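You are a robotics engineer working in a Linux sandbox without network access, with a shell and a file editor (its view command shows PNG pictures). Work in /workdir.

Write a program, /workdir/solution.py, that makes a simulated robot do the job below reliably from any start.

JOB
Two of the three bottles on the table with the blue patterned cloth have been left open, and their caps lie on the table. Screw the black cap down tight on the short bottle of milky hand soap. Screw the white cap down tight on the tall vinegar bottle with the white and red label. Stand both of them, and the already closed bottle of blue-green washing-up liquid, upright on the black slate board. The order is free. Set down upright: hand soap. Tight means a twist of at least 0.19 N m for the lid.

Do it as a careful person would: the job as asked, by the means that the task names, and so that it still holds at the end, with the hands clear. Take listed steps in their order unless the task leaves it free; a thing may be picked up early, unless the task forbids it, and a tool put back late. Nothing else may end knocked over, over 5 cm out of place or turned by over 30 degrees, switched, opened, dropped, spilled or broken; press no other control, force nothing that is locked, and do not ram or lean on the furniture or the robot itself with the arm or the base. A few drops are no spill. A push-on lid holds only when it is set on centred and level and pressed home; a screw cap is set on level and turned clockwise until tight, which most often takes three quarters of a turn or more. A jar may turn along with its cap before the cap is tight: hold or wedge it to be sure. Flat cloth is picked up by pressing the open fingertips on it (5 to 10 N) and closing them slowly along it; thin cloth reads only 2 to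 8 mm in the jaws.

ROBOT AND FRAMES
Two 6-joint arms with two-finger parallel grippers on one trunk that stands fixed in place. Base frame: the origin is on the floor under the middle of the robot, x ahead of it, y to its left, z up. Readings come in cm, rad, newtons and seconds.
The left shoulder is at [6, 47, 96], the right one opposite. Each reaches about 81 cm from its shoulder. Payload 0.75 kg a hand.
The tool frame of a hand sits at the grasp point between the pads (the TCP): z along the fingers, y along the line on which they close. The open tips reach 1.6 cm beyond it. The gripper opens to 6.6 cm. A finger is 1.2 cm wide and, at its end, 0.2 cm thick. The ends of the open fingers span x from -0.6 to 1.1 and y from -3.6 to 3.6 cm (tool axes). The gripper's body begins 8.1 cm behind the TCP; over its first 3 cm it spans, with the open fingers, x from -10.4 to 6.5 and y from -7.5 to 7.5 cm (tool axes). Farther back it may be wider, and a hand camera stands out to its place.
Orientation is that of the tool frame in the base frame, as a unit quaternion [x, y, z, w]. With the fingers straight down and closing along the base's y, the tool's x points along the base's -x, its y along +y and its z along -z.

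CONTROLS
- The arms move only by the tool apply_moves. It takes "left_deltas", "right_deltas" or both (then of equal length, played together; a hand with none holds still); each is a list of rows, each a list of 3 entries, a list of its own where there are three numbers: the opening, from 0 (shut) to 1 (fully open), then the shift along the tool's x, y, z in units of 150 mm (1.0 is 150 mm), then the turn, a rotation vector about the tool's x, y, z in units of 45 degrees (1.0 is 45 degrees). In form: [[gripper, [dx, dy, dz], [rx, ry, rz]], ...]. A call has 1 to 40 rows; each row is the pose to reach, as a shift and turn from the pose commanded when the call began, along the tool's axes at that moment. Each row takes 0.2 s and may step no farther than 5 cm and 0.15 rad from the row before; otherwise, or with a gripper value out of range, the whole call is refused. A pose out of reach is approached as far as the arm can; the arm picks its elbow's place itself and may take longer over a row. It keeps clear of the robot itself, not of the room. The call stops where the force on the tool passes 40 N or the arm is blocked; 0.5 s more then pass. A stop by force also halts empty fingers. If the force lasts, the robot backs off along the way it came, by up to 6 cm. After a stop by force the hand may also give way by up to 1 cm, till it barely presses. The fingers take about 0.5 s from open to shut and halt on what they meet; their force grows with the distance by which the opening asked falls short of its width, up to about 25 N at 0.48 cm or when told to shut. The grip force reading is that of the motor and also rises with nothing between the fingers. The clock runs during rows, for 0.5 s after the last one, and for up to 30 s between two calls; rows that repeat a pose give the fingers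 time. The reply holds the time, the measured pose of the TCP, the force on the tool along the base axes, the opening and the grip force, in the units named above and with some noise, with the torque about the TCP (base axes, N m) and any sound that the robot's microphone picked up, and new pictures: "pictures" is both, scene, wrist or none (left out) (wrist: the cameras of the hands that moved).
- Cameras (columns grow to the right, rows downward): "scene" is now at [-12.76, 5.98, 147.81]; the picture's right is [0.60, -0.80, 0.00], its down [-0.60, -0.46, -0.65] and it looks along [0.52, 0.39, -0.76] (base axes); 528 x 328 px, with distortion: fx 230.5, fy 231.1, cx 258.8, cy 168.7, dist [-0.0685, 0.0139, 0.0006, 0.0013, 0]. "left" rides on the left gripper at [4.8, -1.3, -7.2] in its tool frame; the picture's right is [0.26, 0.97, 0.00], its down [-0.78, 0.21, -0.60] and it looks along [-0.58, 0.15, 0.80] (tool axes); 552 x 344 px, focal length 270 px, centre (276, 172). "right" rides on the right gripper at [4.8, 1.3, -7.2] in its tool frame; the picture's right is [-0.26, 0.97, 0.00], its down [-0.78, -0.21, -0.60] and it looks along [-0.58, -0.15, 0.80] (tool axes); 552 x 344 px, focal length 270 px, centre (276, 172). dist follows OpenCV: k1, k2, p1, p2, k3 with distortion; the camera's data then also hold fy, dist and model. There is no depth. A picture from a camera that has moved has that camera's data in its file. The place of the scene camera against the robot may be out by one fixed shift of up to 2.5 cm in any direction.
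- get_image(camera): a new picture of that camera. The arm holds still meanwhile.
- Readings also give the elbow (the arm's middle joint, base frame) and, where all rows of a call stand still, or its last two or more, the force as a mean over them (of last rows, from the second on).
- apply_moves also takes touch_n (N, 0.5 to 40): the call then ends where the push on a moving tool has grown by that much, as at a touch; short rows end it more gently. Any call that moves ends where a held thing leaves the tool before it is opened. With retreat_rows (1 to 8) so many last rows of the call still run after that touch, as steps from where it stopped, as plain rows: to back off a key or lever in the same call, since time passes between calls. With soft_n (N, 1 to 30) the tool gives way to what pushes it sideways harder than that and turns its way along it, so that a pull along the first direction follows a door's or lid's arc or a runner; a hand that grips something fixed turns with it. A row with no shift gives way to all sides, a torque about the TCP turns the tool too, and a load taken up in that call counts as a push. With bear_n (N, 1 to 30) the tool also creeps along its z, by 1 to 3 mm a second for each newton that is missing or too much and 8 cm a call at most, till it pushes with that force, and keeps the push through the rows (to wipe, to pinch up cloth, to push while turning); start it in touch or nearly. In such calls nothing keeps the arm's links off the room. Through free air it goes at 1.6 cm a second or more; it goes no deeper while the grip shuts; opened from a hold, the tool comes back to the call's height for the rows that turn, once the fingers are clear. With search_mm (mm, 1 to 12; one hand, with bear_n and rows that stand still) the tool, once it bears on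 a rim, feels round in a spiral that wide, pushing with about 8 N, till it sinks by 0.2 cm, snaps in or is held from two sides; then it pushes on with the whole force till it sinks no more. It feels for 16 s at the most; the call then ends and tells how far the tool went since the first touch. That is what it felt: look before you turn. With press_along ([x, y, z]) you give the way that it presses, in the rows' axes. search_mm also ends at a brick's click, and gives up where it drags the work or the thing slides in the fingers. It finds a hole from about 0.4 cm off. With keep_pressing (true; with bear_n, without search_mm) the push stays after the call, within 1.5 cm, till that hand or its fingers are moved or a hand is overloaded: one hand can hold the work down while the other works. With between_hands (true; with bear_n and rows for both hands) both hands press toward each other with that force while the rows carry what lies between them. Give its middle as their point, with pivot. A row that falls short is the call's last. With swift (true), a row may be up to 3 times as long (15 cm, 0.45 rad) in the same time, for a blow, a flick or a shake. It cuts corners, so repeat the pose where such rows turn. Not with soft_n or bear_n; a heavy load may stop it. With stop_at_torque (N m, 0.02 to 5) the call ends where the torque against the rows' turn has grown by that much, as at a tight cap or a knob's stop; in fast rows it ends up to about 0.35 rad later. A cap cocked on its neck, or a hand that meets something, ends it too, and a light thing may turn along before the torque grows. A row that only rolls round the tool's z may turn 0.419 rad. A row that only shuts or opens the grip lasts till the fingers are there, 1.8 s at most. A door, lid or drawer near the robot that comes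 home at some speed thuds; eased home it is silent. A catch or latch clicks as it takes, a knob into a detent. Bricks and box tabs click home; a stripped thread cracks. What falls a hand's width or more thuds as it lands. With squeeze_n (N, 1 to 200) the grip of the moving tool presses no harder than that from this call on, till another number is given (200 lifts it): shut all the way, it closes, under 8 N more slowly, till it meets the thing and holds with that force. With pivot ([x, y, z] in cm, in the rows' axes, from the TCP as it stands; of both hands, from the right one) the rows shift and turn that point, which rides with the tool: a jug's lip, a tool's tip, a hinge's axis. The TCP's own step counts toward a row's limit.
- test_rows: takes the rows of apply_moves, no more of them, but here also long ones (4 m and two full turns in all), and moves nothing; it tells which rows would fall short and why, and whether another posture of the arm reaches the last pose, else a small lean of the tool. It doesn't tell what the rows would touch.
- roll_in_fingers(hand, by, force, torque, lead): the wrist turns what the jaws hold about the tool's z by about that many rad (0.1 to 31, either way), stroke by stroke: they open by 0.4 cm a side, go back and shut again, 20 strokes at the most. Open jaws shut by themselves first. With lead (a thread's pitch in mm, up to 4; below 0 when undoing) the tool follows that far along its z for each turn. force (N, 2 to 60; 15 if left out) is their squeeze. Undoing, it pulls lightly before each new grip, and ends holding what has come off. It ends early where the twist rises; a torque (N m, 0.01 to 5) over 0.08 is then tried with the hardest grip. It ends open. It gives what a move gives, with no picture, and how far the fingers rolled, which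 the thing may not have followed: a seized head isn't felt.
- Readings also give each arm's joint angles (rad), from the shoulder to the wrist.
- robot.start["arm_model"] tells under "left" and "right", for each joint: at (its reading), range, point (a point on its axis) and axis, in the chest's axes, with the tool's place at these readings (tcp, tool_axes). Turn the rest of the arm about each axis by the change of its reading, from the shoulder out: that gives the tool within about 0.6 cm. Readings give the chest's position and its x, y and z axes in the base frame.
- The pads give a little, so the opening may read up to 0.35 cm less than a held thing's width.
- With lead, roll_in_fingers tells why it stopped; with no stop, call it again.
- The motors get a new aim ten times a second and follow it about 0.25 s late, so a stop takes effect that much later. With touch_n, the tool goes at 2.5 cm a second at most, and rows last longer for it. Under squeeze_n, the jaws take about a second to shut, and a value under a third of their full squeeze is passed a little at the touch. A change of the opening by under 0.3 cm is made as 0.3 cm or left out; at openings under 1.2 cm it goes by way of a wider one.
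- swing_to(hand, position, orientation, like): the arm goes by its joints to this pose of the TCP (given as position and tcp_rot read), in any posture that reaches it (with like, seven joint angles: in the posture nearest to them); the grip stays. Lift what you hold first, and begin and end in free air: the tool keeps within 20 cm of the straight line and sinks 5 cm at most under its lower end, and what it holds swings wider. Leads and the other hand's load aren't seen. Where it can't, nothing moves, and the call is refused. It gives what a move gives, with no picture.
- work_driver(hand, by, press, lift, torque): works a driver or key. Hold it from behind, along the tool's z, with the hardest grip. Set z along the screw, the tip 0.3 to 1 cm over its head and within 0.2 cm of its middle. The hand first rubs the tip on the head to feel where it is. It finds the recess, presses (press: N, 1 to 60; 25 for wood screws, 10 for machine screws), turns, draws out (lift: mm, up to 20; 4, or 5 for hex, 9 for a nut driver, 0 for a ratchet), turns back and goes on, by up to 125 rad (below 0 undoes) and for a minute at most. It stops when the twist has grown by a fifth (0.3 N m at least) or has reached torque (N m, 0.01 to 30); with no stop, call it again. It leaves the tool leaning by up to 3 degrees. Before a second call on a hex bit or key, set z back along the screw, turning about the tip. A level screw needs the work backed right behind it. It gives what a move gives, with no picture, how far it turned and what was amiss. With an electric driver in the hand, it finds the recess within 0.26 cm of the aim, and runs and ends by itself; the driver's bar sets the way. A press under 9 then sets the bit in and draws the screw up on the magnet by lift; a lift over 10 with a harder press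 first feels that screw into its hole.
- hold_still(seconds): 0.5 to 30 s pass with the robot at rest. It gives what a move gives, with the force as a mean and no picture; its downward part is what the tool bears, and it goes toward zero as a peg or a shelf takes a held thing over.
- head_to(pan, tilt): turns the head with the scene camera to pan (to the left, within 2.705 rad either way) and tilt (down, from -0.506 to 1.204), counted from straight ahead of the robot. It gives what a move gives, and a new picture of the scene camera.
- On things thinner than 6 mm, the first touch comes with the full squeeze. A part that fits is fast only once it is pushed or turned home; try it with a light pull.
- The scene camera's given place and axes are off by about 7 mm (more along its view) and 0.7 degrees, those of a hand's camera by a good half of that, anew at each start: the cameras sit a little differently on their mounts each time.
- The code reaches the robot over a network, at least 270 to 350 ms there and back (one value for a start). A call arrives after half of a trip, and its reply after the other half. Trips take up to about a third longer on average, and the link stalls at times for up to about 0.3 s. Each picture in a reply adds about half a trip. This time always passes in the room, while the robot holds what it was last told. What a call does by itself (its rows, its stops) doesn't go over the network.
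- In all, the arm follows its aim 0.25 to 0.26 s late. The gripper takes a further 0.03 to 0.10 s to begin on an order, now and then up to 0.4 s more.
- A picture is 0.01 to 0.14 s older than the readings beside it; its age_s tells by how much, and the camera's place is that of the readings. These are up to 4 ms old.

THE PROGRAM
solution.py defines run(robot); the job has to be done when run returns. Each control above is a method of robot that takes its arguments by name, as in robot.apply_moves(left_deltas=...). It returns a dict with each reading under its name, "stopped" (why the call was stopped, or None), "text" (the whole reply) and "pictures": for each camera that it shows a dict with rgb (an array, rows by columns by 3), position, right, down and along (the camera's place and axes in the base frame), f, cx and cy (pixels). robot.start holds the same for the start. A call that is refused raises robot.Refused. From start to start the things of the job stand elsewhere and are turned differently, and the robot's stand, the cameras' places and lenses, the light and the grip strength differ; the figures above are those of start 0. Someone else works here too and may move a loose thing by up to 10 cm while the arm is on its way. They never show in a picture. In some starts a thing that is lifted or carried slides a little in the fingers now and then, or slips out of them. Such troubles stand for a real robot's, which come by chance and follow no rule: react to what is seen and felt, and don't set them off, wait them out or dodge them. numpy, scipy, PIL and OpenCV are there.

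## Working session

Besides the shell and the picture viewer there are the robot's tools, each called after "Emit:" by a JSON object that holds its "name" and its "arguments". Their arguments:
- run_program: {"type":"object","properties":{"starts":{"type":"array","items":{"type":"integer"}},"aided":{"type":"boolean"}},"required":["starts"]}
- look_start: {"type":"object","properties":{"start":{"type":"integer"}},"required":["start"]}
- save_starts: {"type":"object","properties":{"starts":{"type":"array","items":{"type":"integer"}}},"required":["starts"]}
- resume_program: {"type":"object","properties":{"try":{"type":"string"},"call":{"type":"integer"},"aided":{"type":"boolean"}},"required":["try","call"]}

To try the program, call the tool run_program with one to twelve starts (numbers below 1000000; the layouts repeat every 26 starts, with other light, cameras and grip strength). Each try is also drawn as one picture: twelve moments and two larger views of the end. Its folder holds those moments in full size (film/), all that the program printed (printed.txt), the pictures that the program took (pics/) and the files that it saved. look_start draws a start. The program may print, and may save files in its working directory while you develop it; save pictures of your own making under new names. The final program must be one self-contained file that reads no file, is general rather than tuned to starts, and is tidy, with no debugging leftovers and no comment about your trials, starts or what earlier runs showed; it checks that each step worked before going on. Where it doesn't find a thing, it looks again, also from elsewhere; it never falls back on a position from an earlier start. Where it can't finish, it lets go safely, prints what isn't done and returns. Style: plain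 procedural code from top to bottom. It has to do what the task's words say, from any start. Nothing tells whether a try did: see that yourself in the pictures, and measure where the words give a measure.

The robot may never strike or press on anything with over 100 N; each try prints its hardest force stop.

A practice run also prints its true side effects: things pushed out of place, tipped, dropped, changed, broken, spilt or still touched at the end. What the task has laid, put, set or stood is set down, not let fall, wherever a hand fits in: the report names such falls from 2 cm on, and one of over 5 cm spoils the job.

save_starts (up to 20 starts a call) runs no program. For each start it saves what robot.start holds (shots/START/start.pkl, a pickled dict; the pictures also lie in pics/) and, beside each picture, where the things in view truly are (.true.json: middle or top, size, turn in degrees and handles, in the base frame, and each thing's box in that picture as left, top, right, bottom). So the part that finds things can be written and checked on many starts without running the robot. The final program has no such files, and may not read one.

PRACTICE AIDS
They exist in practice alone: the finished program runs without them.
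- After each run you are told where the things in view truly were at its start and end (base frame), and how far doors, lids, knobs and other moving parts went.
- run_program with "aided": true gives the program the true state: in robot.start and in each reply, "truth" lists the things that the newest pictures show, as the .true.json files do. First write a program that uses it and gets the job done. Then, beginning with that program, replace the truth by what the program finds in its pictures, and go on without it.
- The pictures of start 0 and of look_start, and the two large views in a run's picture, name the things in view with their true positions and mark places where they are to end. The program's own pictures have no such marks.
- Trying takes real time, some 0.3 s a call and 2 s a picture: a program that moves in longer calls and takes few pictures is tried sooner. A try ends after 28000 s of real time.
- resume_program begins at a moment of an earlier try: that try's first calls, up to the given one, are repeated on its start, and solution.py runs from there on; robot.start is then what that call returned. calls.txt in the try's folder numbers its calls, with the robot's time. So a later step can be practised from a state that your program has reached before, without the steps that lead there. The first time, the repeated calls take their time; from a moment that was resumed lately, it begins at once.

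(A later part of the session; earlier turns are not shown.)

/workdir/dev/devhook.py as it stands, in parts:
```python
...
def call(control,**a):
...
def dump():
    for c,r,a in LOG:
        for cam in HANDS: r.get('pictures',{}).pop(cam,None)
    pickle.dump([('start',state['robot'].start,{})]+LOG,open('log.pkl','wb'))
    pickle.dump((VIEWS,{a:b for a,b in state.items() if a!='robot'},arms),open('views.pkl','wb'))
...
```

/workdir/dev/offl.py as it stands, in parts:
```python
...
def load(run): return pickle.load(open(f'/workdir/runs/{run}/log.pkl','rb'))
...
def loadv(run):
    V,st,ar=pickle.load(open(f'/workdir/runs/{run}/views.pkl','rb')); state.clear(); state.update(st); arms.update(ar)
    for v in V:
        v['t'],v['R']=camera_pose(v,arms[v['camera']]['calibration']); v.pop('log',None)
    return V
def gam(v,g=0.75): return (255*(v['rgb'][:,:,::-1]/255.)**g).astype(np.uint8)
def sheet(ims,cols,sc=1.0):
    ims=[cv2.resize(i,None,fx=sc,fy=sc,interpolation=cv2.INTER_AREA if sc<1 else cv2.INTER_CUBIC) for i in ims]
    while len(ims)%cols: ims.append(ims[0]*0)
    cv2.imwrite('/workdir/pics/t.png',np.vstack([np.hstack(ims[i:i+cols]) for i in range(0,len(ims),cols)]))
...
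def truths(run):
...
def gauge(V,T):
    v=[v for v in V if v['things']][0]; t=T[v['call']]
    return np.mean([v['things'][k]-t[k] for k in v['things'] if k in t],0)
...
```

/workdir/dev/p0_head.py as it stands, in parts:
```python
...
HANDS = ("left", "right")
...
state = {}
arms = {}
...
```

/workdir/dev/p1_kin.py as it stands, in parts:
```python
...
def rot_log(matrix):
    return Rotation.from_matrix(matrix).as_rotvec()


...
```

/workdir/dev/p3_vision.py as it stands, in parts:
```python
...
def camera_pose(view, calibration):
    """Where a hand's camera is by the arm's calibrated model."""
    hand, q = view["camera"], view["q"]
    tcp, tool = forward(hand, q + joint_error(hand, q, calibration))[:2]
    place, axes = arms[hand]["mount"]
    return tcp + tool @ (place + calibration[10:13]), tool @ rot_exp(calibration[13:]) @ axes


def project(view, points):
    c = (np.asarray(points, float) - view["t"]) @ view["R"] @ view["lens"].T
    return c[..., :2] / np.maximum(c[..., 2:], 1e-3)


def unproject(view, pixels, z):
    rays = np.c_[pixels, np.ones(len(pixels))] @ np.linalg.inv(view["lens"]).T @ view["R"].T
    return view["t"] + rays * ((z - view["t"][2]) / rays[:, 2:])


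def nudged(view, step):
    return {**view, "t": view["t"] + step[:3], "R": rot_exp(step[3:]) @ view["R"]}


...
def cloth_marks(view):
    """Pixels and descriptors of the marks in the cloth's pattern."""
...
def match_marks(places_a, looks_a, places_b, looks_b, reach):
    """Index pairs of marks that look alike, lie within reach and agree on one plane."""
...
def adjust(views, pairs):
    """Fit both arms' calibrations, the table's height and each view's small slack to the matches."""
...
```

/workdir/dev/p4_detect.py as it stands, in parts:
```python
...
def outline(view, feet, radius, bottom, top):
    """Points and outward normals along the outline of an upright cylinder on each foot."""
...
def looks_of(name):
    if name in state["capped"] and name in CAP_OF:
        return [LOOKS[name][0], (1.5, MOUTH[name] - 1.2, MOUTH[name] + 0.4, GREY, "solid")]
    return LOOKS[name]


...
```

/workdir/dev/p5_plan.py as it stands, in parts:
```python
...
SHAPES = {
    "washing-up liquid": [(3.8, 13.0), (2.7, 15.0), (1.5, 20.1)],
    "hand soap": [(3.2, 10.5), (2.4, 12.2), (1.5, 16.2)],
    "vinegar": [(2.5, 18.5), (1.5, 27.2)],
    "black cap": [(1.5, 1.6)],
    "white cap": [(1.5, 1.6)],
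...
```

```bash
cd /workdir/runs; cut -c1-170 026_start11/printed.txt | head -48; grep -h "\] set \|held cap\|regripped\|tighten" 026_*/printed.txt | cut -c1-130
```

```text
[34 99s] calibrated True 2.00 74.91 [808, 500, 539, 645, 717, 700, 643, 642, 569, 921, 788, 805, 690, 693] 
[34 99s] slate [58.  1.] -0.50 0.74 
[34 99s] found washing-up liquid [36.33  2.08 74.91] 0.55  true [36.6, 1.7, 84.8] tilt 0 yaw -33.0
[34 99s] found hand soap [36.61 14.53 74.91] 0.61  true [37.0, 14.0, 82.8] tilt 0 yaw 0.0
[34 99s] found vinegar [27.76 -6.26 74.91] 0.53  true [28.0, -6.6, 88.3] tilt 0 yaw 179.0
[34 99s] found black cap [26.57 17.41 74.91] 0.55 
[34 99s] found white cap [ 26.83 -16.71  74.91] 0.80 
== checkpoint 34 located
[34 99s] move washing-up liquid left 0.30 [36.33  2.08 -0.52] [63.33  2.08 -0.35] 58.24  true [36.6, 1.7, 84.8] tilt 0 yaw -33.0
[36 131s] confirm washing-up liquid [-1.17  1.15  0.  ] 0.37 True  true [36.6, 1.7, 84.8] tilt 0 yaw -33.0
[36 131s] top washing-up liquid [ 0.25 -0.6  -0.21  0.  ] 0.60  true [36.6, 1.7, 84.8] tilt 0 yaw -33.0
[38 134s] confirm washing-up liquid [-0.25 -0.08  0.  ] 0.37 True  true [36.6, 1.7, 84.8] tilt 0 yaw -33.0
[38 134s] top washing-up liquid [ 0.36  0.03 -0.26 -0.  ] 0.63  true [36.6, 1.7, 84.8] tilt 0 yaw -33.0
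[40 138s] gripped washing-up liquid 2.50 [-0.09  0.01 17.06]  true [36.6, 1.7, 84.8] tilt 0 yaw -33.0
[43 144s] carry washing-up liquid 2.49 [-0.09  0.21  0.32]  true [47.8, 1.4, 88.9] tilt 1 yaw -23.0
[44 147s] carry washing-up liquid 2.49 [-0.12 -0.19 -0.25]  true [58.2, 1.0, 88.2] tilt 1 yaw -23.0
[45 149s] carry washing-up liquid 2.48 [ 0.14 -0.01 -0.04]  true [64.3, 1.2, 88.2] tilt 1 yaw -23.0
[48 153s]   descended [-0.   -0.09 -0.16] 
[49 156s] down washing-up liquid [-0.02 -0.33  0.52] 2.45  true [64.2, 0.9, 86.6] tilt 1 yaw -23.0
[52 161s] confirm washing-up liquid [ 0.31 -0.31  0.  ] 0.26 True  true [64.1, 0.7, 86.6] tilt 0 yaw -23.0
[52 161s] top washing-up liquid [-0.23 -0.08 -0.02 -0.  ] 0.53  true [64.1, 0.7, 86.6] tilt 0 yaw -23.0
== checkpoint 52 step
[53 168s] work cost hand soap inf 30.02  true [37.0, 14.0, 82.8] tilt 0 yaw 0.0
[53 168s] move hand soap left 0.30 [36.61 14.53 -2.09] [38.11 14.53 -2.09] 30.02  true [37.0, 14.0, 82.8] tilt 0 yaw 0.0
[55 177s] confirm hand soap [-0.85  0.69  0.  ] 0.81 True  true [37.0, 14.0, 82.8] tilt 0 yaw 0.0
[55 177s] top hand soap [-0.05 -0.48 -0.19 -0.  ] 0.55  true [37.0, 14.0, 82.8] tilt 0 yaw 0.0
[57 180s] confirm hand soap [-0.02  0.42  0.  ] 0.63 True  true [37.0, 14.0, 82.8] tilt 0 yaw 0.0
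[57 180s] top hand soap [ 0.03 -0.38 -0.24  0.  ] 0.66  true [37.0, 14.0, 82.8] tilt 0 yaw 0.0
[59 185s] gripped hand soap 2.12 [ 0.04 -0.05 14.3 ]  true [37.0, 14.0, 82.8] tilt 0 yaw 0.0
[61 188s] carry hand soap 2.12 [-0.18 -0.08  0.32]  true [38.9, 13.7, 86.5] tilt 1 yaw -1.0
[64 193s]   descended [ 0.19 -0.04  0.1 ] 
[65 195s] down hand soap [ 0.25 -0.07  0.01] 2.12  true [39.6, 13.7, 82.8] tilt 0 yaw 0.0
[68 201s] confirm hand soap [0.   0.62 0.  ] 0.74 True  true [39.6, 13.7, 82.8] tilt 0 yaw 0.0
[68 201s] top hand soap [-0.02 -0.55 -0.19  0.  ] 0.64  true [39.6, 13.7, 82.8] tilt 0 yaw 0.0
== checkpoint 68 step
[69 206s] work cost hand soap 26.96 27.35  true [39.6, 13.7, 82.8] tilt 0 yaw 0.0
[69 206s] cap hand soap left  true [39.6, 13.7, 82.8] tilt 0 yaw 0.0
[71 214s] confirm black cap [-0.85  0.35  0.  ] 1.00 False 
[76 222s]   descended [-0.02  0.13  0.01] 
[77 224s] gripped black cap 2.86 [0.01 0.08 1.87] 
[82 248s] confirm hand soap [ 0.7  -0.25  0.  ] 0.71 False  true [39.6, 13.7, 82.8] tilt 0 yaw 0.0
[84 251s] confirm hand soap [ 0.02 -0.03  0.  ] 0.73 False  true [39.6, 13.7, 82.8] tilt 0 yaw 0.0
[86 255s] gripped hand soap 6.13 [-0.23 -0.09  7.66]  true [39.5, 13.9, 82.8] tilt 0 yaw 1.0
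== checkpoint 86 held
[88 257s] held cap [ 0.03 -0.01 -0.48 -0.04] 0.75 
[88 257s] top hand soap [-0.22  0.27 -0.06 -0.  ] 0.66  true [39.6, 13.9, 82.8] tilt 0 yaw 1.0
[92 263s]   descended [ 0.08  0.08 -0.02] 
[93 267s] set hand soap [ 0.39 -0.05  0.96] lid [39.6, 13.9, 90.5] t0 y89.0  true [39.6, 13.9, 82.8] tilt 0 yaw 0.0
[88 257s] held cap [ 0.03 -0.01 -0.48 -0.04] 0.75 
[93 267s] set hand soap [ 0.39 -0.05  0.96] lid [39.6, 13.9, 90.5] t0 y89.0  true [39.6, 13.9, 82.8] tilt 0 yaw 0.0
[101 278s] regripped hand soap 2.84  true [39.6, 13.9, 82.8] tilt 0 yaw 0.0
[105 294s] tighten [0.39 0.33 0.67] 2.84 
[107 293s] held cap [-0.    0.01  0.17 -0.01] 0.71 
[112 303s] set hand soap [ 0.1  -0.13  0.26] lid [38.6, 12.7, 91.3] t9 y100.0  true [38.7, 12.5, 82.8] tilt 0 yaw 0.0
[113 306s] set hand soap [ 0.39 -0.2   0.82] lid [38.8, 12.5, 90.7] t6 y100.0  true [38.7, 12.5, 82.8] tilt 1 yaw 0.0
[121 318s] regripped hand soap 2.85  true [38.7, 12.5, 82.8] tilt 0 yaw 0.0
[127 336s] tighten [0.32 0.39 0.5  0.4  0.57] 2.82 
[170 450s] held cap [-0.16 -0.01  0.12  0.05] 0.68 
[175 460s] set vinegar [-0.53  0.13  0.83] lid [34.3, -15.3, 101.7] t5 y90.0  true [34.3, -15.1, 88.3] tilt 1 yaw 114.0
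[183 472s] regripped vinegar 2.85  true [34.4, -15.0, 88.3] tilt 1 yaw 114.0
[187 485s] tighten [0.31 0.32 0.57] 2.82 
[76 233s] held cap [ 0.1   0.01  0.28 -0.01] 0.69 
[81 244s] set hand soap [ 0.19 -0.1   0.64] lid [42.0, 14.3, 90.7] t8 y-78.0  true [42.0, 14.2, 82.8] tilt 0 yaw 0.0
[89 256s] regripped hand soap 2.83  true [42.0, 14.2, 82.8] tilt 0 yaw 0.0
[93 269s] tighten [0.34 0.41 0.53] 2.83 
[155 424s] held cap [ 0.2  -0.05  0.34 -0.01] 0.61 
[160 434s] set vinegar [ 0.42 -0.02  0.59] lid [25.1, -8.0, 101.7] t8 y-58.0  true [25.2, -8.2, 88.3] tilt 1 yaw -79.0
[161 436s] set vinegar [0.67 0.05 0.61] lid [25.3, -7.9, 101.7] t7 y-58.0  true [25.3, -8.1, 88.3] tilt 1 yaw -79.0
[169 449s] regripped vinegar 2.79  true [25.2, -8.3, 88.5] tilt 1 yaw -79.0
[174 463s] tighten [0.27 0.32 0.5  0.63] 2.79 
[95 273s] held cap [-0.01  0.01 -0.06  0.  ] 0.76 
[100 283s] set hand soap [ 0.41 -0.15  1.01] lid [42.2, 11.7, 90.6] t9 y-117.0  true [42.2, 11.8, 82.8] tilt 1 yaw 0.0
[108 295s] regripped hand soap 2.79  true [42.2, 11.8, 82.8] tilt 0 yaw 0.0
[112 308s] tighten [0.35 0.41 0.62] 2.79 
[173 463s] held cap [-0.23 -0.02  0.12  0.03] 0.68 
[178 473s] set vinegar [0.63 0.15 0.75] lid [35.3, -14.8, 101.8] t11 y-178.0  true [34.9, -14.7, 88.3] tilt 2 yaw 0.0
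[186 485s] regripped vinegar 2.79  true [34.7, -14.9, 88.3] tilt 1 yaw -1.0
[190 497s] tighten [0.32 0.44 0.69] 2.79 
[74 236s] held cap [-0.08 -0.02  0.07 -0.01] 0.68 
[79 246s] set hand soap [ 0.3  -0.06  0.81] lid [42.1, 14.1, 90.7] t8 y-79.0  true [42.1, 14.1, 82.8] tilt 0 yaw -1.0
[87 258s] regripped hand soap 2.79  true [42.1, 14.1, 82.8] tilt 0 yaw -1.0
[92 274s] tighten [0.27 0.37 0.37 0.59] 2.79 
[184 530s] held cap [ 0.09 -0.03  0.08 -0.02] 0.72 
[189 539s] set vinegar [0.44 0.03 0.66] lid [25.1, -8.8, 101.7] t7 y-58.0  true [25.0, -8.7, 88.3] tilt 1 yaw 53.0
[197 552s] regripped vinegar 2.81  true [25.0, -8.7, 88.3] tilt 1 yaw 53.0
[203 566s] tighten [0.32 0.31 0.34 0.32 0.54] 2.79 
[87 249s] held cap [-0.04  0.01  0.08  0.01] 0.71 
[92 260s] set hand soap [ 0.2  -0.08  0.9 ] lid [41.7, 13.0, 90.7] t6 y94.0  true [41.7, 13.0, 82.8] tilt 0 yaw 0.0
[100 272s] regripped hand soap 2.82  true [41.7, 13.0, 82.8] tilt 0 yaw 0.0
[106 289s] tighten [0.31 0.35 0.4  0.44 0.44] 2.84 
[165 436s] held cap [ 0.09  0.    0.12 -0.04] 0.57 
[170 446s] set vinegar [ 0.32 -0.17  1.  ] lid [30.8, 11.4, 101.6] t0 y92.0  true [30.7, 11.5, 88.3] tilt 0 yaw 179.0
[178 458s] regripped vinegar 2.82  true [30.6, 11.6, 88.3] tilt 0 yaw 180.0
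[184 475s] tighten [0.32 0.36 0.36 0.38 0.49] 2.71 
[123 347s] held cap [-0.04  0.03  0.22 -0.01] 0.63 
[128 357s] set hand soap [ 0.36 -0.17  0.76] lid [35.6, 10.3, 90.7] t7 y90.0  true [35.5, 10.4, 82.8] tilt 1 yaw -2.0
[136 369s] regripped hand soap 2.82  true [35.4, 10.4, 82.8] tilt 1 yaw -1.0
[140 385s] tighten [0.33 0.38 0.53] 2.82 
[182 500s] held cap [ 0.02 -0.08  0.21 -0.01] 0.69 
[187 509s] set vinegar [0.48 0.09 0.68] lid [35.7, -14.8, 101.7] t9 y81.0  true [35.7, -14.8, 88.3] tilt 0 yaw -98.0
[195 521s] regripped vinegar 2.78  true [35.7, -14.9, 88.3] tilt 1 yaw -98.0
[199 533s] tighten [0.34 0.33 0.52] 2.78 
```

```bash
cd /workdir/dev; grep -B6 -A2 "no free way\|steps farther" ../runs/026_start7/printed.txt ../runs/026_start9/printed.txt | cut -c20-190; cat > t_ov.py <<'E'
from offl import *
# t_ov.py cols scale run:call[:name] ...   overlay of outline at the believed place (green) and at truth+gauge (red)
ims=[]; cache={}
for a in sys.argv[3:]:
    run,c,name=a.split(':'); name=[k for k in SHAPES if k.startswith(name)][0]
    V=loadv(run); T=truths(run); g=gauge(V,T); v=[v for v in V if v['call']==int(c)][0]
    state['capped']=v['capped']; im=gam(v).copy()
    for foot,col in((v['things'][name],(0,255,0)),(T[v['call']][name]+g,(0,0,255))):
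        for part in looks_of(name):
            for p in project(v,outline(v,foot[None],*part[:3])[0][0]): cv2.circle(im,tuple(np.clip(p,-999,999).round().astype(int).tolist()),1,col,-1)
    cv2.putText(im,a[4:],(5,338),0,0.6,(0,255,255),2); ims.append(im); print(a,v['q'])
    del V
sheet(ims,int(sys.argv[1]),float(sys.argv[2]))
E
python3 t_ov.py 3 0.85 026_start10:34:wash 026_start10:70:wash 026_start11:146:hand 026_start11:36:wash 026_start9:221:vin 026_start9:209:vin 026_start5:199:vin 026_start5:182:vin 026_start7:38:wash 026_start3:36:wash 026_start5:116:hand 026_start5:37:wash
```

```text
printed.txt-[82 250s] cap on neck hand soap lid [42.1, 14.1, 90.5] t0 y-90.0  true [42.1, 14.1, 82.8] tilt 0 yaw -1.0
printed.txt-[86 256s]   descended [ 0.11 -0.05  0.15] 
printed.txt-[87 258s] regripped hand soap 2.79  true [42.1, 14.1, 82.8] tilt 0 yaw -1.0
printed.txt-   [88] stopped: stopped in row 33 (left hand): the torque grew by the amount asked; the commanded pose is now the measured one
printed.txt-[92 274s] tighten [0.27 0.37 0.37 0.59] 2.79 
printed.txt-[92 274s] turned hand soap 4.80 True [ 0.2   0.04 16.23] lid [42.1, 14.1, 90.3] t0 y-1.0  true [42.2, 14.1, 82.8] tilt 0 yaw -1.0
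printed.txt:Trouble: the right arm has no free way.
printed.txt-[96 281s] trouble washi [61.4, -2.7, 86.6] t0; slate [60.7, -2.9, 75.8] t0; hand  [42.2, 14.1, 82.8] t0; vineg [32.2, -7.1, 88.3] t0; lid [42.2, 14.1, 90.2] t0
printed.txt-[130 394s] slate [59.5 -2. ] -9.50 0.46 

printed.txt:Trouble: row 1 steps farther than a row can; nothing moved.
printed.txt-[12 36s] trouble washi [36.2, 6.2, 84.8] t0; slate [59.0, 5.0, 75.8] t0; hand  [37.0, 19.0, 82.8] t0; vineg [32.8, -2.9, 88.3] t0 
printed.txt-[50 148s] calibrated True 5.00 75.13 [574, 825, 507, 552, 487, 668, 891, 298, 563, 352, 488, 527, 455, 651] 
026_start10:34:wash [ 0.77 -0.15  2.69  2.68  0.7   0.21]
026_start10:70:wash [ 0.77 -0.17  2.69  2.66  0.69  0.22]
026_start11:146:hand [ 1.08  0.01  2.56 -2.3   0.78 -0.38]
026_start11:36:wash [ 1.33  0.21  2.17 -1.88  0.81 -0.7 ]
026_start9:221:vin [ 1.21  0.44  1.53 -1.58  0.8  -1.35]
026_start9:209:vin [ 1.27 -0.09  2.4  -1.84  0.89 -0.89]
026_start5:199:vin [ 1.22  0.52  1.4  -1.39  1.3  -1.39]
026_start5:182:vin [ 1.74  0.44  1.61 -1.17  1.72 -1.15]
026_start7:38:wash [0.99 0.1  2.45 2.81 0.66 0.2 ]
026_start3:36:wash [ 0.65 -0.02  2.63  2.45  0.84  0.35]
026_start5:116:hand [0.62 0.58 1.6  2.22 0.45 0.81]
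026_start5:37:wash [ 0.85 -0.03  2.54  2.53  0.66  0.24]
```

View /workdir/pics/t.png

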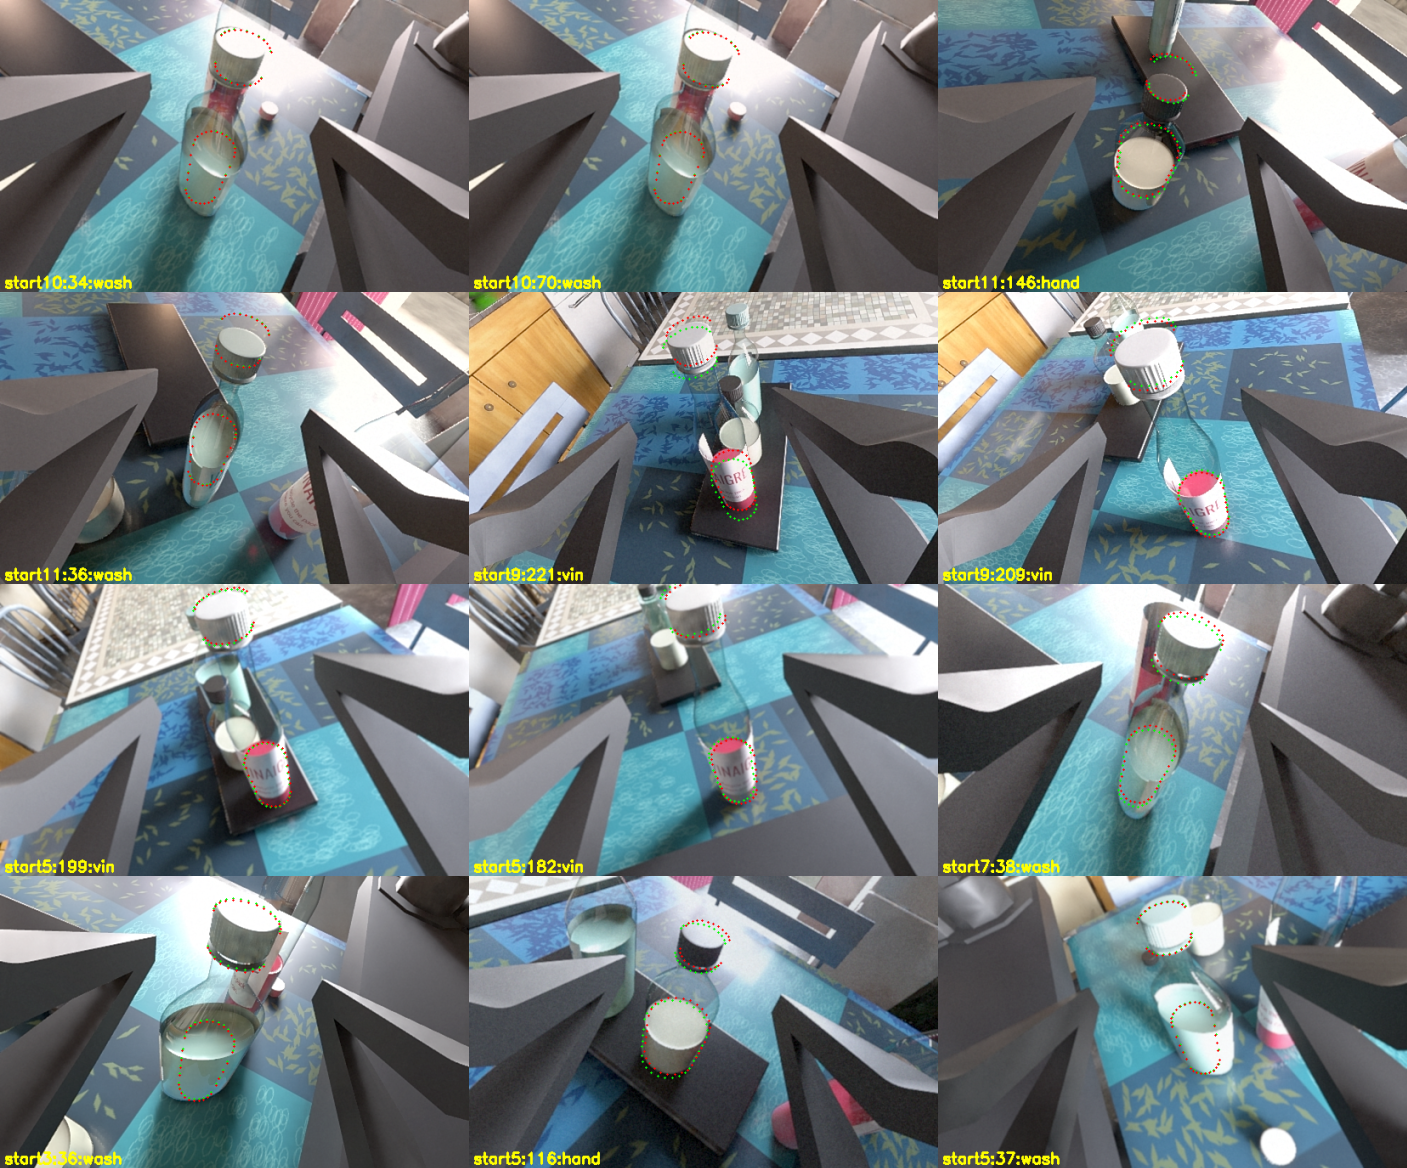

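```bash
cd /workdir/dev; cat > t_pairs.py <<'E'
from offl import *
# cache SIFT matches among all views of a run
for run in sys.argv[1:]:
    V=loadv(run); t=time.time()
    keep=[]; ns=0
    for v in V:
        sv=v['by']=='look_around/survey'
        if sv and v['things']: 
            ns+=1
            if ns>6: continue
        keep.append(v)
    V=keep
    marks=[cloth_marks(v) for v in V]; places=[unproject(v,m[0],state['table']) for v,m in zip(V,marks)]
    pairs={}
    for a in range(len(V)):
        for b in range(a):
            if V[b]['by']!='look_around/survey' or V[b]['things']: continue
            i,j=match_marks(places[a],marks[a][1],places[b],marks[b][1],5.0)
            if len(i): pairs[a,b]=marks[a][0][i],marks[b][0][j]
    small=[{k:v[k] for k in('camera','lens','q','t','R','call','by','gap')}|{'first':not v['things'],'pose':v['pose']} for v in V]
    pickle.dump((small,pairs,arms,state['table']),open(f'/workdir/pics/pairs_{run}.pkl','wb'))
    print(run,len(V),[sum(len(p[0]) for k,p in pairs.items() if a in k) for a in range(len(V))],round(time.time()-t))
E
(python3 t_pairs.py 026_start11 026_start9 026_start3 026_start5 026_start10 025_start2 > /tmp/a.txt 2>&1 &); python3 t_pairs.py 026_start6 026_start7 026_start8 025_start0 025_start1 025_start4; sleep 5; cat /tmp/a.txt
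```

```text
026_start6 50 [2171, 4176, 2831, 6070, 6003, 6416, 7052, 3586, 5340, 3343, 4055, 3983, 1692, 6088, 2394, 2217, 575, 510, 947, 581, 416, 887, 1093, 564, 425, 298, 656, 1080, 937, 187, 300, 606, 406, 583, 980, 134, 1038, 639, 925, 470, 966, 819, 70, 323, 1769, 2435, 2207, 1907, 2541, 1371] 23
026_start7 46 [1655, 1755, 1768, 3159, 2397, 3054, 3344, 3267, 2919, 2200, 3723, 2100, 2737, 4188, 1042, 760, 57, 145, 512, 1060, 568, 415, 815, 833, 1021, 604, 1588, 1684, 975, 1347, 1087, 191, 364, 575, 442, 0, 30, 142, 159, 106, 257, 183, 637, 632, 83, 490] 27
026_start8 49 [5153, 4343, 4696, 7249, 5169, 3699, 6488, 5917, 6363, 4168, 4478, 2820, 4473, 1222, 885, 0, 349, 1832, 1366, 272, 618, 1027, 2115, 1654, 904, 1504, 995, 902, 31, 454, 1067, 658, 0, 654, 870, 957, 895, 532, 868, 1004, 777, 115, 900, 1817, 2155, 2194, 2051, 2187, 1695] 25
025_start0 40 [3905, 2349, 3537, 3980, 2212, 3255, 3837, 3597, 2130, 2829, 3159, 1705, 3175, 939, 572, 50, 0, 160, 909, 940, 968, 231, 280, 370, 105, 288, 238, 206, 481, 528, 371, 1582, 1371, 1798, 1475, 1982, 1809, 343, 615, 347] 18
025_start1 54 [1989, 4495, 3481, 1935, 5689, 5843, 4296, 4733, 3492, 4399, 4866, 5014, 4314, 4776, 1120, 992, 796, 18, 369, 1099, 1109, 881, 980, 1213, 927, 614, 329, 199, 365, 644, 276, 1101, 858, 430, 583, 750, 367, 195, 946, 2473, 1609, 1310, 2052, 2039, 2731, 694, 346, 956, 775, 332, 905, 723, 307, 969] 33
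025_start4 53 [2905, 4696, 3551, 2284, 5297, 3606, 5139, 5014, 4040, 2724, 4978, 5349, 6187, 4466, 442, 190, 73, 175, 472, 775, 583, 323, 266, 585, 533, 106, 561, 610, 247, 567, 610, 1876, 1738, 1034, 555, 1084, 666, 514, 35, 0, 370, 166, 102, 301, 1386, 1430, 2193, 1918, 2470, 2076, 2656, 1957, 2587] 19
026_start11 35 [3557, 2470, 2815, 3625, 3649, 3547, 3088, 3299, 2786, 4712, 3521, 4228, 2868, 3976, 1259, 1119, 24, 204, 1260, 1032, 663, 1425, 544, 922, 574, 479, 719, 721, 487, 1732, 2185, 2212, 1773, 985, 908] 15
026_start9 54 [4941, 2492, 5076, 2977, 3475, 6329, 3868, 2834, 3820, 4472, 5669, 1964, 4360, 3157, 2906, 3903, 2974, 3946, 981, 744, 0, 171, 1604, 1241, 847, 1442, 1267, 1088, 246, 676, 859, 677, 775, 517, 963, 2226, 1689, 437, 999, 442, 653, 263, 1120, 940, 1666, 1608, 240, 947, 2343, 1633, 2428, 1030, 2277, 1626] 34
026_start3 49 [4137, 2185, 4539, 3750, 4036, 3066, 3105, 1262, 3395, 1683, 2704, 5832, 2327, 973, 669, 0, 49, 671, 592, 15, 395, 1020, 711, 189, 736, 612, 709, 552, 310, 527, 527, 547, 0, 248, 340, 362, 200, 286, 217, 499, 321, 271, 1119, 1796, 1964, 2333, 2653, 1563, 1787] 19
026_start5 46 [1561, 918, 1885, 1972, 1905, 2058, 1864, 2180, 1718, 1577, 1759, 1738, 2003, 3048, 1042, 842, 15, 217, 190, 337, 210, 167, 276, 538, 408, 24, 53, 516, 424, 0, 80, 123, 227, 141, 177, 124, 757, 854, 0, 332, 1072, 1177, 1012, 1512, 973, 1560] 24
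026_start10 22 [1527, 3185, 2774, 1544, 2772, 3098, 2689, 1882, 2107, 1707, 1598, 1707, 1847, 1206, 2228, 1187, 969, 1516, 1745, 1866, 1222, 1240] 12
025_start2 54 [2311, 4223, 3613, 3269, 3757, 3713, 6121, 5248, 2784, 5277, 3905, 4094, 3054, 470, 207, 102, 0, 129, 945, 1075, 803, 177, 688, 735, 328, 236, 162, 115, 565, 391, 651, 498, 218, 106, 197, 604, 367, 303, 214, 711, 661, 157, 243, 2250, 2354, 2376, 3021, 2461, 2562, 403, 311, 56, 247, 598] 29
```

```bash
cd /workdir/dev; cat > t_model.py <<'E'
from offl import *
from scipy.optimize import least_squares
def poses(run):
    "true camera poses of all views by the cloth, with the survey as the map"
    V,pairs,ar,table=pickle.load(open(f'/workdir/pics/pairs_{run}.pkl','rb')); arms.clear(); arms.update(ar); state['table']=table
    S=[k for k,v in enumerate(V) if v['first']]
    adjust([V[k] for k in S],{k:p for k,p in pairs.items() if k[0] in S})
    for k,v in enumerate(V):
        if v['first']: v['n']=999; continue
        v['t'],v['R']=camera_pose(v,arms[v['camera']]['calibration'])
        P=[(p[0],unproject(V[b],p[1],state['table'])) for (a,b),p in pairs.items() if a==k]
        v['n']=sum(len(p[0]) for p in P)
        if v['n']<150: continue
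        px,X=np.vstack([p[0] for p in P]),np.vstack([p[1] for p in P])
        r=least_squares(lambda s:(project(nudged(v,s),X)-px).ravel(),np.zeros(6),loss='soft_l1',f_scale=1.0)
        v['sd']=np.sqrt(np.diag(np.linalg.inv(r.jac.T@r.jac)))*2
        v.update(nudged(v,r.x))
    return [v for v in V if v['n']>=150]
def tcp_err(v,cal):
    t,R=camera_pose(v,cal); m=arms[v['camera']]['mount']; off=-m[1].T@(m[0]+cal[10:13])
    return v['t']+v['R']@off-(t+R@off),rot_log(v['R']@R.T)
if __name__=='__main__':
  out={}
  for run in sys.argv[1:]:
    V=poses(run); out[run]=V,{h:dict(a) for h,a in arms.items()}
    print(run,[arms[h]['calibration'][:10]*1000 for h in HANDS])
    last=None
    for v in V:
        if v['first'] or v['by']=='look_around/survey': continue
        if last is not None and np.abs(last-v['q']).max()<0.25: continue
        last=v['q']
        e,r=tcp_err(v,arms[v['camera']]['calibration'])
        print('  ',v['call'],v['camera'][0],v['by'][:14].ljust(14),v['q'],'tcp',e,'rot',np.degrees(r),v['n'])
  pickle.dump(out,open('/workdir/pics/poses.pkl','wb'))
E
python3 t_model.py 026_start11 026_start9 026_start3 026_start5 026_start10 025_start2 026_start6 026_start7 026_start8 025_start0 025_start1 025_start4 > /tmp/m.txt; head -90 /tmp/m.txt
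```

```text
026_start11 [array([ 11.03,  17.13,  56.4 , -63.55,  33.34, -17.67,  -1.33, -11.4 ,  -0.5 ,  -5.75]), array([10.46,  8.74, -1.26, -5.05, -5.49, 39.08, -0.53, -0.51, -0.94,  1.61])]
   36 l reach_in/confi [ 1.33  0.21  2.17 -1.88  0.81 -0.7 ] tcp [ 0.5  -0.24  0.34] rot [-0.65 -0.53  0.23] 1259
   52 l move_bottle/co [ 0.83  0.59  1.46 -1.83  0.46 -1.04] tcp [ 0.47  0.05 -0.06] rot [-0.09 -0.25  0.21] 204
   55 l reach_in/confi [0.2  0.59 1.64 1.2  1.58 0.87] tcp [ 0.74 -0.24  0.44] rot [-0.17 -1.3   0.33] 1260
   71 l pick_cap/confi [0.94 0.29 2.01 0.06 0.79 1.62] tcp [ 0.68 -0.41  0.25] rot [-0.48 -0.79  0.34] 544
   82 r reach_in/confi [ 1.28  0.7   1.56 -1.91  0.58 -0.96] tcp [ 0.11  0.01 -0.1 ] rot [-0.05 -0.06 -0.14] 922
   88 l cap_bottle/set [0.76 0.33 1.44 0.06 1.32 2.82] tcp [ 0.27 -0.04  0.1 ] rot [-0.13 -0.32  0.29] 479
   146 l reach_in/confi [ 1.08  0.01  2.56 -2.3   0.78 -0.38] tcp [ 0.72 -0.35  0.61] rot [-0.94 -0.86  0.28] 985
026_start9 [array([-1.31, -7.28, -5.67, -7.98, 28.31, 20.78,  0.34,  3.02,  1.66, -0.92]), array([-6.22, -7.19,  3.91, 42.11,  6.55, 38.65,  0.13, -0.6 ,  2.06, -0.06])]
   52 l reach_in/confi [ 1.33  0.11  2.34 -1.98  0.83 -0.69] tcp [-0.11  0.01 -0.13] rot [ 0.26  0.26 -0.13] 981
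   68 l move_bottle/co [ 0.82  0.64  1.41 -1.75  0.6  -1.16] tcp [-0.08 -0.08 -0.1 ] rot [ 0.05 -0.02 -0.04] 171
   71 r reach_in/confi [ 1.57  0.58  1.37 -1.27  1.62 -1.22] tcp [-0.04 -0.01  0.14] rot [ 0.02  0.12 -0.02] 1604
   81 r advance/move_b [ 1.29  0.24  1.97 -1.43  1.3  -1.02] tcp [0.02 0.03 0.02] rot [ 0.09  0.14 -0.06] 847
   90 l reach_in/confi [0.1  0.57 1.69 1.08 1.66 0.78] tcp [-0.22  0.05 -0.14] rot [0.14 0.26 0.14] 1267
   98 l advance/move_b [0.48 0.54 1.73 1.32 1.38 0.86] tcp [-0.18  0.09 -0.1 ] rot [0.19 0.14 0.1 ] 246
   107 l pick_cap/confi [0.89 0.2  2.19 0.   0.74 1.18] tcp [-0.18  0.2  -0.11] rot [ 0.06  0.24 -0.07] 859
   117 r reach_in/confi [1.04 0.54 1.95 2.72 0.48 0.21] tcp [-0.21  0.11  0.07] rot [ 0.3  -0.11 -0.01] 677
   123 l cap_bottle/set [0.9  0.36 1.42 0.01 1.34 2.78] tcp [-0.01  0.09 -0.02] rot [-0.06  0.14  0.01] 517
   149 l reach_in/confi [ 1.36  0.1   2.06 -1.12  0.93 -1.3 ] tcp [-0.03  0.03 -0.04] rot [ 0.11  0.26 -0.07] 2226
   157 l advance/move_b [ 0.84  0.67  1.23 -0.91  0.63 -1.92] tcp [-0.05 -0.02 -0.01] rot [-0.01  0.03 -0.08] 437
   166 r pick_cap/confi [ 1.04  0.42  1.84 -0.04  0.9  -1.24] tcp [-0.07 -0.01 -0.06] rot [0.07 0.37 0.22] 442
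   176 l reach_in/confi [0.87 0.59 1.54 1.58 0.59 1.2 ] tcp [-0.08  0.02 -0.02] rot [0.11 0.09 0.09] 653
   182 r cap_bottle/set [ 0.86  0.21  1.26 -0.04  1.65 -2.84] tcp [ 0.03 -0.07 -0.14] rot [0.02 0.24 0.14] 1120
   207 r reach_in/confi [ 1.41 -0.18  2.44 -1.69  0.97 -1.  ] tcp [-0.06  0.13  0.1 ] rot [ 0.13  0.08 -0.03] 1666
   215 r advance/move_b [ 1.1   0.64  1.24 -1.49  0.71 -1.5 ] tcp [-0.02  0.01  0.02] rot [ 0.    0.04 -0.12] 240
   221 r move_bottle/co [ 1.21  0.44  1.53 -1.58  0.8  -1.35] tcp [-0.02 -0.01  0.09] rot [ 0.07  0.06 -0.12] 947
026_start3 [array([  8.92,  -1.3 , -15.44, -64.6 ,  10.97,  22.17,   0.5 ,   3.15,   5.81,  -0.95]), array([ -0.55,   5.46,   7.26,  34.72, -45.96, -46.48,  -0.24,  -2.02,  -6.35,  -1.75])]
   34 l reach_in/confi [ 0.54 -0.18  2.71  2.25  0.81  0.51] tcp [-0.09  0.22 -0.31] rot [0.23 0.34 0.08] 973
   54 l reach_in/confi [0.67 0.05 2.17 1.78 0.84 0.96] tcp [ 0.04  0.14 -0.18] rot [0.2  0.13 0.1 ] 671
   69 l move_bottle/co [0.87 0.44 1.6  1.76 0.65 1.17] tcp [ 0.07  0.07 -0.1 ] rot [0.04 0.14 0.14] 395
   72 l reach_in/confi [-0.08  0.47  1.88  1.13  1.64  0.7 ] tcp [ 0.05  0.12 -0.14] rot [0.22 0.18 0.1 ] 1020
   81 l advance/move_b [0.39 0.52 1.77 1.44 1.32 0.86] tcp [ 0.09  0.13 -0.22] rot [0.16 0.25 0.22] 189
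   90 l pick_cap/confi [0.74 0.11 2.32 0.05 0.72 0.99] tcp [-0.09  0.18 -0.12] rot [0.46 0.11 0.11] 612
   101 r reach_in/confi [ 1.19  0.61  1.74 -2.46  0.49 -0.48] tcp [0.18 0.09 0.12] rot [ 0.12 -0.19 -0.03] 709
   107 l cap_bottle/set [0.79 0.38 1.4  0.06 1.36 2.78] tcp [ 0.03 -0.03 -0.03] rot [ 0.16 -0.01  0.15] 310
   136 l reach_in/confi [ 1.11  0.04  2.56 -2.25  0.82 -0.45] tcp [-0.18  0.12 -0.32] rot [ 0.39  0.2  -0.12] 527
   151 l move_bottle/co [ 0.87  0.51  1.72 -1.85  0.71 -0.92] tcp [-0.09  0.03 -0.04] rot [ 0.1   0.07 -0.14] 248
   154 r pick_cap/confi [ 1.08  0.56  1.61 -0.03  1.05 -0.95] tcp [0.09 0.06 0.1 ] rot [ 0.14 -0.22 -0.2 ] 340
   164 l reach_in/confi [0.89 0.57 1.57 1.68 0.59 1.18] tcp [ 0.06  0.09 -0.08] rot [0.09 0.11 0.14] 362
   170 r cap_bottle/set [ 0.85  0.2   1.28 -0.03  1.7  -2.76] tcp [-0.32 -0.03  0.14] rot [ 0.16 -0.62 -0.03] 286
   195 l reach_in/confi [0.86 0.46 1.56 1.69 0.65 1.23] tcp [ 0.02  0.11 -0.09] rot [ 0.02 -0.03  0.1 ] 499
   205 l advance/move_b [0.42 0.55 1.39 1.5  1.07 1.28] tcp [0.01 0.12 0.06] rot [ 0.04 -0.16  0.11] 271
026_start5 [array([ 14.88,  -6.44, -32.37, -49.37,  36.96, -12.8 ,   0.71,   6.26,   7.35,   2.77]), array([ -4.39,  -5.24, -20.09,  29.46,  13.69, 107.99,   0.52,   4.6 ,   0.07,  -1.85])]
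   37 r reach_in/confi [ 0.85 -0.03  2.54  2.53  0.66  0.24] tcp [-0.23 -0.1  -0.32] rot [-0.32  0.2   0.1 ] 1042
   56 r move_bottle/co [0.47 0.61 1.45 1.95 0.41 0.9 ] tcp [ 0.01 -0.02 -0.05] rot [-0.09 -0.01  0.  ] 217
   59 l pick_cap/confi [ 0.85  0.38  1.91  0.05  0.85 -2.  ] tcp [-0.26  0.2  -0.29] rot [ 0.36  0.51 -0.23] 190
   70 r reach_in/confi [ 1.23  0.73  1.54 -1.97  0.5  -1.04] tcp [-0.11  0.02 -0.01] rot [-0.15  0.13  0.18] 337
   76 l cap_bottle/set [0.72 0.41 1.35 0.04 1.35 2.82] tcp [-0.04  0.03 -0.15] rot [ 0.15  0.28 -0.04] 167
   102 l reach_in/confi [0.25 0.15 2.39 1.96 0.93 0.63] tcp [-0.38  0.11 -0.42] rot [ 0.25  0.49 -0.02] 538
   119 l reach_in/confi [0.6  0.52 1.48 1.47 1.02 1.29] tcp [-0.06  0.13 -0.08] rot [-0.16  0.05  0.08] 516
   155 r cap_bottle/set [ 1.14  0.2   1.29 -0.03  1.64 -2.91] tcp [ 0.13 -0.   -0.  ] rot [-0.17  0.3   0.06] 177
   182 r reach_in/confi [ 1.74  0.44  1.61 -1.17  1.72 -1.15] tcp [-0.03 -0.02 -0.06] rot [-0.12 -0.03  0.07] 757
   199 r move_bottle/co [ 1.22  0.52  1.4  -1.39  1.3  -1.39] tcp [-0.02  0.01 -0.02] rot [-0.1   0.08  0.08] 332
026_start10 [array([ -5.7 ,  -1.43, -14.04,  22.89, -19.56,  47.7 ,   0.31,   1.73,   0.94,   4.01]), array([  8.84,  -3.59,   0.26, -36.31, -21.29,  32.29,   0.16,   1.1 ,   2.34,   0.54])]
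   34 l reach_in/confi [ 0.77 -0.15  2.69  2.68  0.7   0.21] tcp [-0.27 -0.04 -0.1 ] rot [-0.05  0.08 -0.22] 1206
025_start2 [array([ 0.92, -0.74, -7.49, 16.17, -5.4 , 45.26,  0.12,  0.22,  0.53,  0.68]), array([-12.5 ,  -0.97,   5.94,  20.1 ,   8.48, -46.28,  -0.  ,  -0.62,  -0.82,  -1.67])]
   34 l reach_in/confi [ 1.11  0.22  2.25 -2.26  0.77 -0.6 ] tcp [ 0.02 -0.02  0.01] rot [-0.11 -0.    0.16] 470
   56 l reach_in/confi [-0.04  0.64  1.66  1.07  1.67  0.74] tcp [-0.11  0.06 -0.03] rot [-0.18  0.03  0.12] 945
   66 l advance/move_b [0.41 0.32 2.24 1.44 1.29 0.56] tcp [-0.1   0.06  0.01] rot [-0.29  0.01  0.16] 177
   75 l pick_cap/confi [ 0.64  0.21  2.15 -0.03  0.8   2.35] tcp [-0.11  0.01 -0.07] rot [-0.05  0.06 -0.12] 735
   86 r reach_in/confi [1.04 0.68 1.72 2.11 0.56 0.72] tcp [ 0.02 -0.   -0.01] rot [-0.18  0.08 -0.15] 236
   103 l screw_down/tak [ 0.94  0.14  1.79 -0.02  1.22  2.71] tcp [-0.1   0.01 -0.02] rot [-0.08  0.07 -0.01] 565
   117 r advance/cap_bo [1.04 0.65 1.73 2.12 0.59 0.73] tcp [-0.    0.03  0.05] rot [-0.22 -0.13 -0.04] 391
   121 l reach_in/confi [ 1.54 -0.06  2.33 -1.15  1.05 -1.12] tcp [ 0.02 -0.06  0.02] rot [0.04 0.19 0.05] 651
   139 l advance/move_b [ 0.79  0.46  1.53 -1.03  0.59 -1.85] tcp [ 0.06 -0.02 -0.02] rot [0.06 0.12 0.05] 197
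   142 r reach_in/confi [ 1.37  0.57  1.45 -1.33  1.4  -1.12] tcp [ 0.1  -0.11  0.06] rot [-0.03 -0.07 -0.  ] 604
   153 r advance/move_b [ 1.27  0.2   2.02 -1.44  1.27 -0.92] tcp [ 0.14 -0.07  0.1 ] rot [ 0.12 -0.01  0.05] 214
   162 r pick_cap/confi [ 0.99  0.6   1.48 -0.03  1.06 -0.56] tcp [ 0.03 -0.07 -0.02] rot [ 0.05 -0.11 -0.04] 661
   173 l reach_in/confi [0.97 0.62 1.58 1.88 0.41 0.98] tcp [-0.07 -0.06  0.08] rot [-0.15 -0.11  0.07] 243
   221 r reach_in/confi [ 1.06  0.84  1.13 -1.37  1.3  -1.2 ] tcp [ 0.14 -0.09  0.1 ] rot [-0.01 -0.01  0.06] 403
   261 r pick_cap/confi [ 1.08  0.73  1.27 -0.02  1.16  0.05] tcp [ 0.01 -0.09 -0.04] rot [-0.06 -0.04 -0.01] 311
   272 l reach_in/confi [0.97 0.63 1.56 1.85 0.41 1.01] tcp [-0.1  -0.09  0.08] rot [-0.09 -0.11  0.06] 247
   319 l reach_in/confi [ 1.16  0.59  1.64 -1.78  0.79 -1.03] tcp [ 0.04 -0.    0.1 ] rot [0.03 0.07 0.16] 598
026_start6 [array([ 15.45,  -0.44,   5.69, -68.93,  21.49, -26.24,   0.11,  -0.15,   2.1 ,   1.41]), array([-20.99,  -1.93,   8.05,  85.94,  -8.1 ,  -9.47,  -0.18,  -1.21,  -4.06,  -5.73])]
   38 r reach_in/confi [ 0.55 -0.25  2.75  2.28  0.75  0.44] tcp [0.07 0.09 0.05] rot [-0.07 -0.1  -0.02] 2394
   51 r advance/move_b [0.38 0.9  0.95 1.35 0.5  1.56] tcp [ 0.07  0.03 -0.09] rot [0.09 0.16 0.04] 575
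   57 r move_bottle/co [0.3  0.64 1.4  1.68 0.58 1.16] tcp [ 0.02 -0.02 -0.02] rot [-0.03 -0.   -0.06] 510
   60 l reach_in/confi [ 1.14  0.28  2.22 -2.14  0.77 -0.5 ] tcp [0.03 0.03 0.  ] rot [-0.17 -0.25 -0.09] 947
   69 l advance/move_b [ 0.91  0.32  2.22 -2.5   0.71 -0.3 ] tcp [-0.01 -0.    0.05] rot [-0.13 -0.22 -0.07] 416
   75 l move_bottle/co [ 1.02  0.13  2.47 -2.38  0.82 -0.32] tcp [ 0.03 -0.01  0.02] rot [-0.12 -0.21 -0.09] 887
   78 l pick_cap/confi [ 0.97  0.59  1.49  0.06  1.04 -1.18] tcp [ 0.09 -0.01  0.06] rot [ 0.08 -0.42  0.2 ] 1093
   89 r reach_in/confi [ 1.22  0.71  1.62 -2.13  0.52 -0.81] tcp [0.02 0.08 0.08] rot [0.02 0.06 0.07] 564
   95 l cap_bottle/set [0.75 0.47 1.24 0.07 1.41 2.83] tcp [0.04 0.01 0.08] rot [ 0.05 -0.12  0.26] 298
   121 r reach_in/confi [ 1.24  0.58  1.65 -2.14  0.57 -0.84] tcp [0.01 0.06 0.07] rot [-0.04  0.05  0.07] 1080
   131 r advance/move_b [ 0.86  0.78  1.24 -1.6   0.96 -1.22] tcp [0.   0.01 0.01] rot [ 0.18  0.19 -0.01] 187
   140 r reach_in/confi [ 1.26  0.15  2.03 -1.38  1.43 -0.98] tcp [0.02 0.01 0.03] rot [0.21 0.14 0.03] 606
   154 r move_bottle/co [ 1.51  0.35  1.74 -1.27  1.65 -0.99] tcp [0.02 0.04 0.08] rot [0.32 0.15 0.02] 980
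   167 l reach_in/confi [0.87 0.56 1.59 1.69 0.6  1.21] tcp [ 0.08  0.09 -0.05] rot [ 0.12  0.08 -0.06] 1038
   173 r cap_bottle/set [ 0.89  0.21  1.27 -0.09  1.67 -2.79] tcp [ 0.01 -0.02 -0.01] rot [ 0.11  0.13 -0.07] 925
   198 r reach_in/confi [ 1.5   0.36  1.72 -1.26  1.65 -1.02] tcp [ 0.03 -0.01  0.06] rot [ 0.15  0.16 -0.01] 966
```

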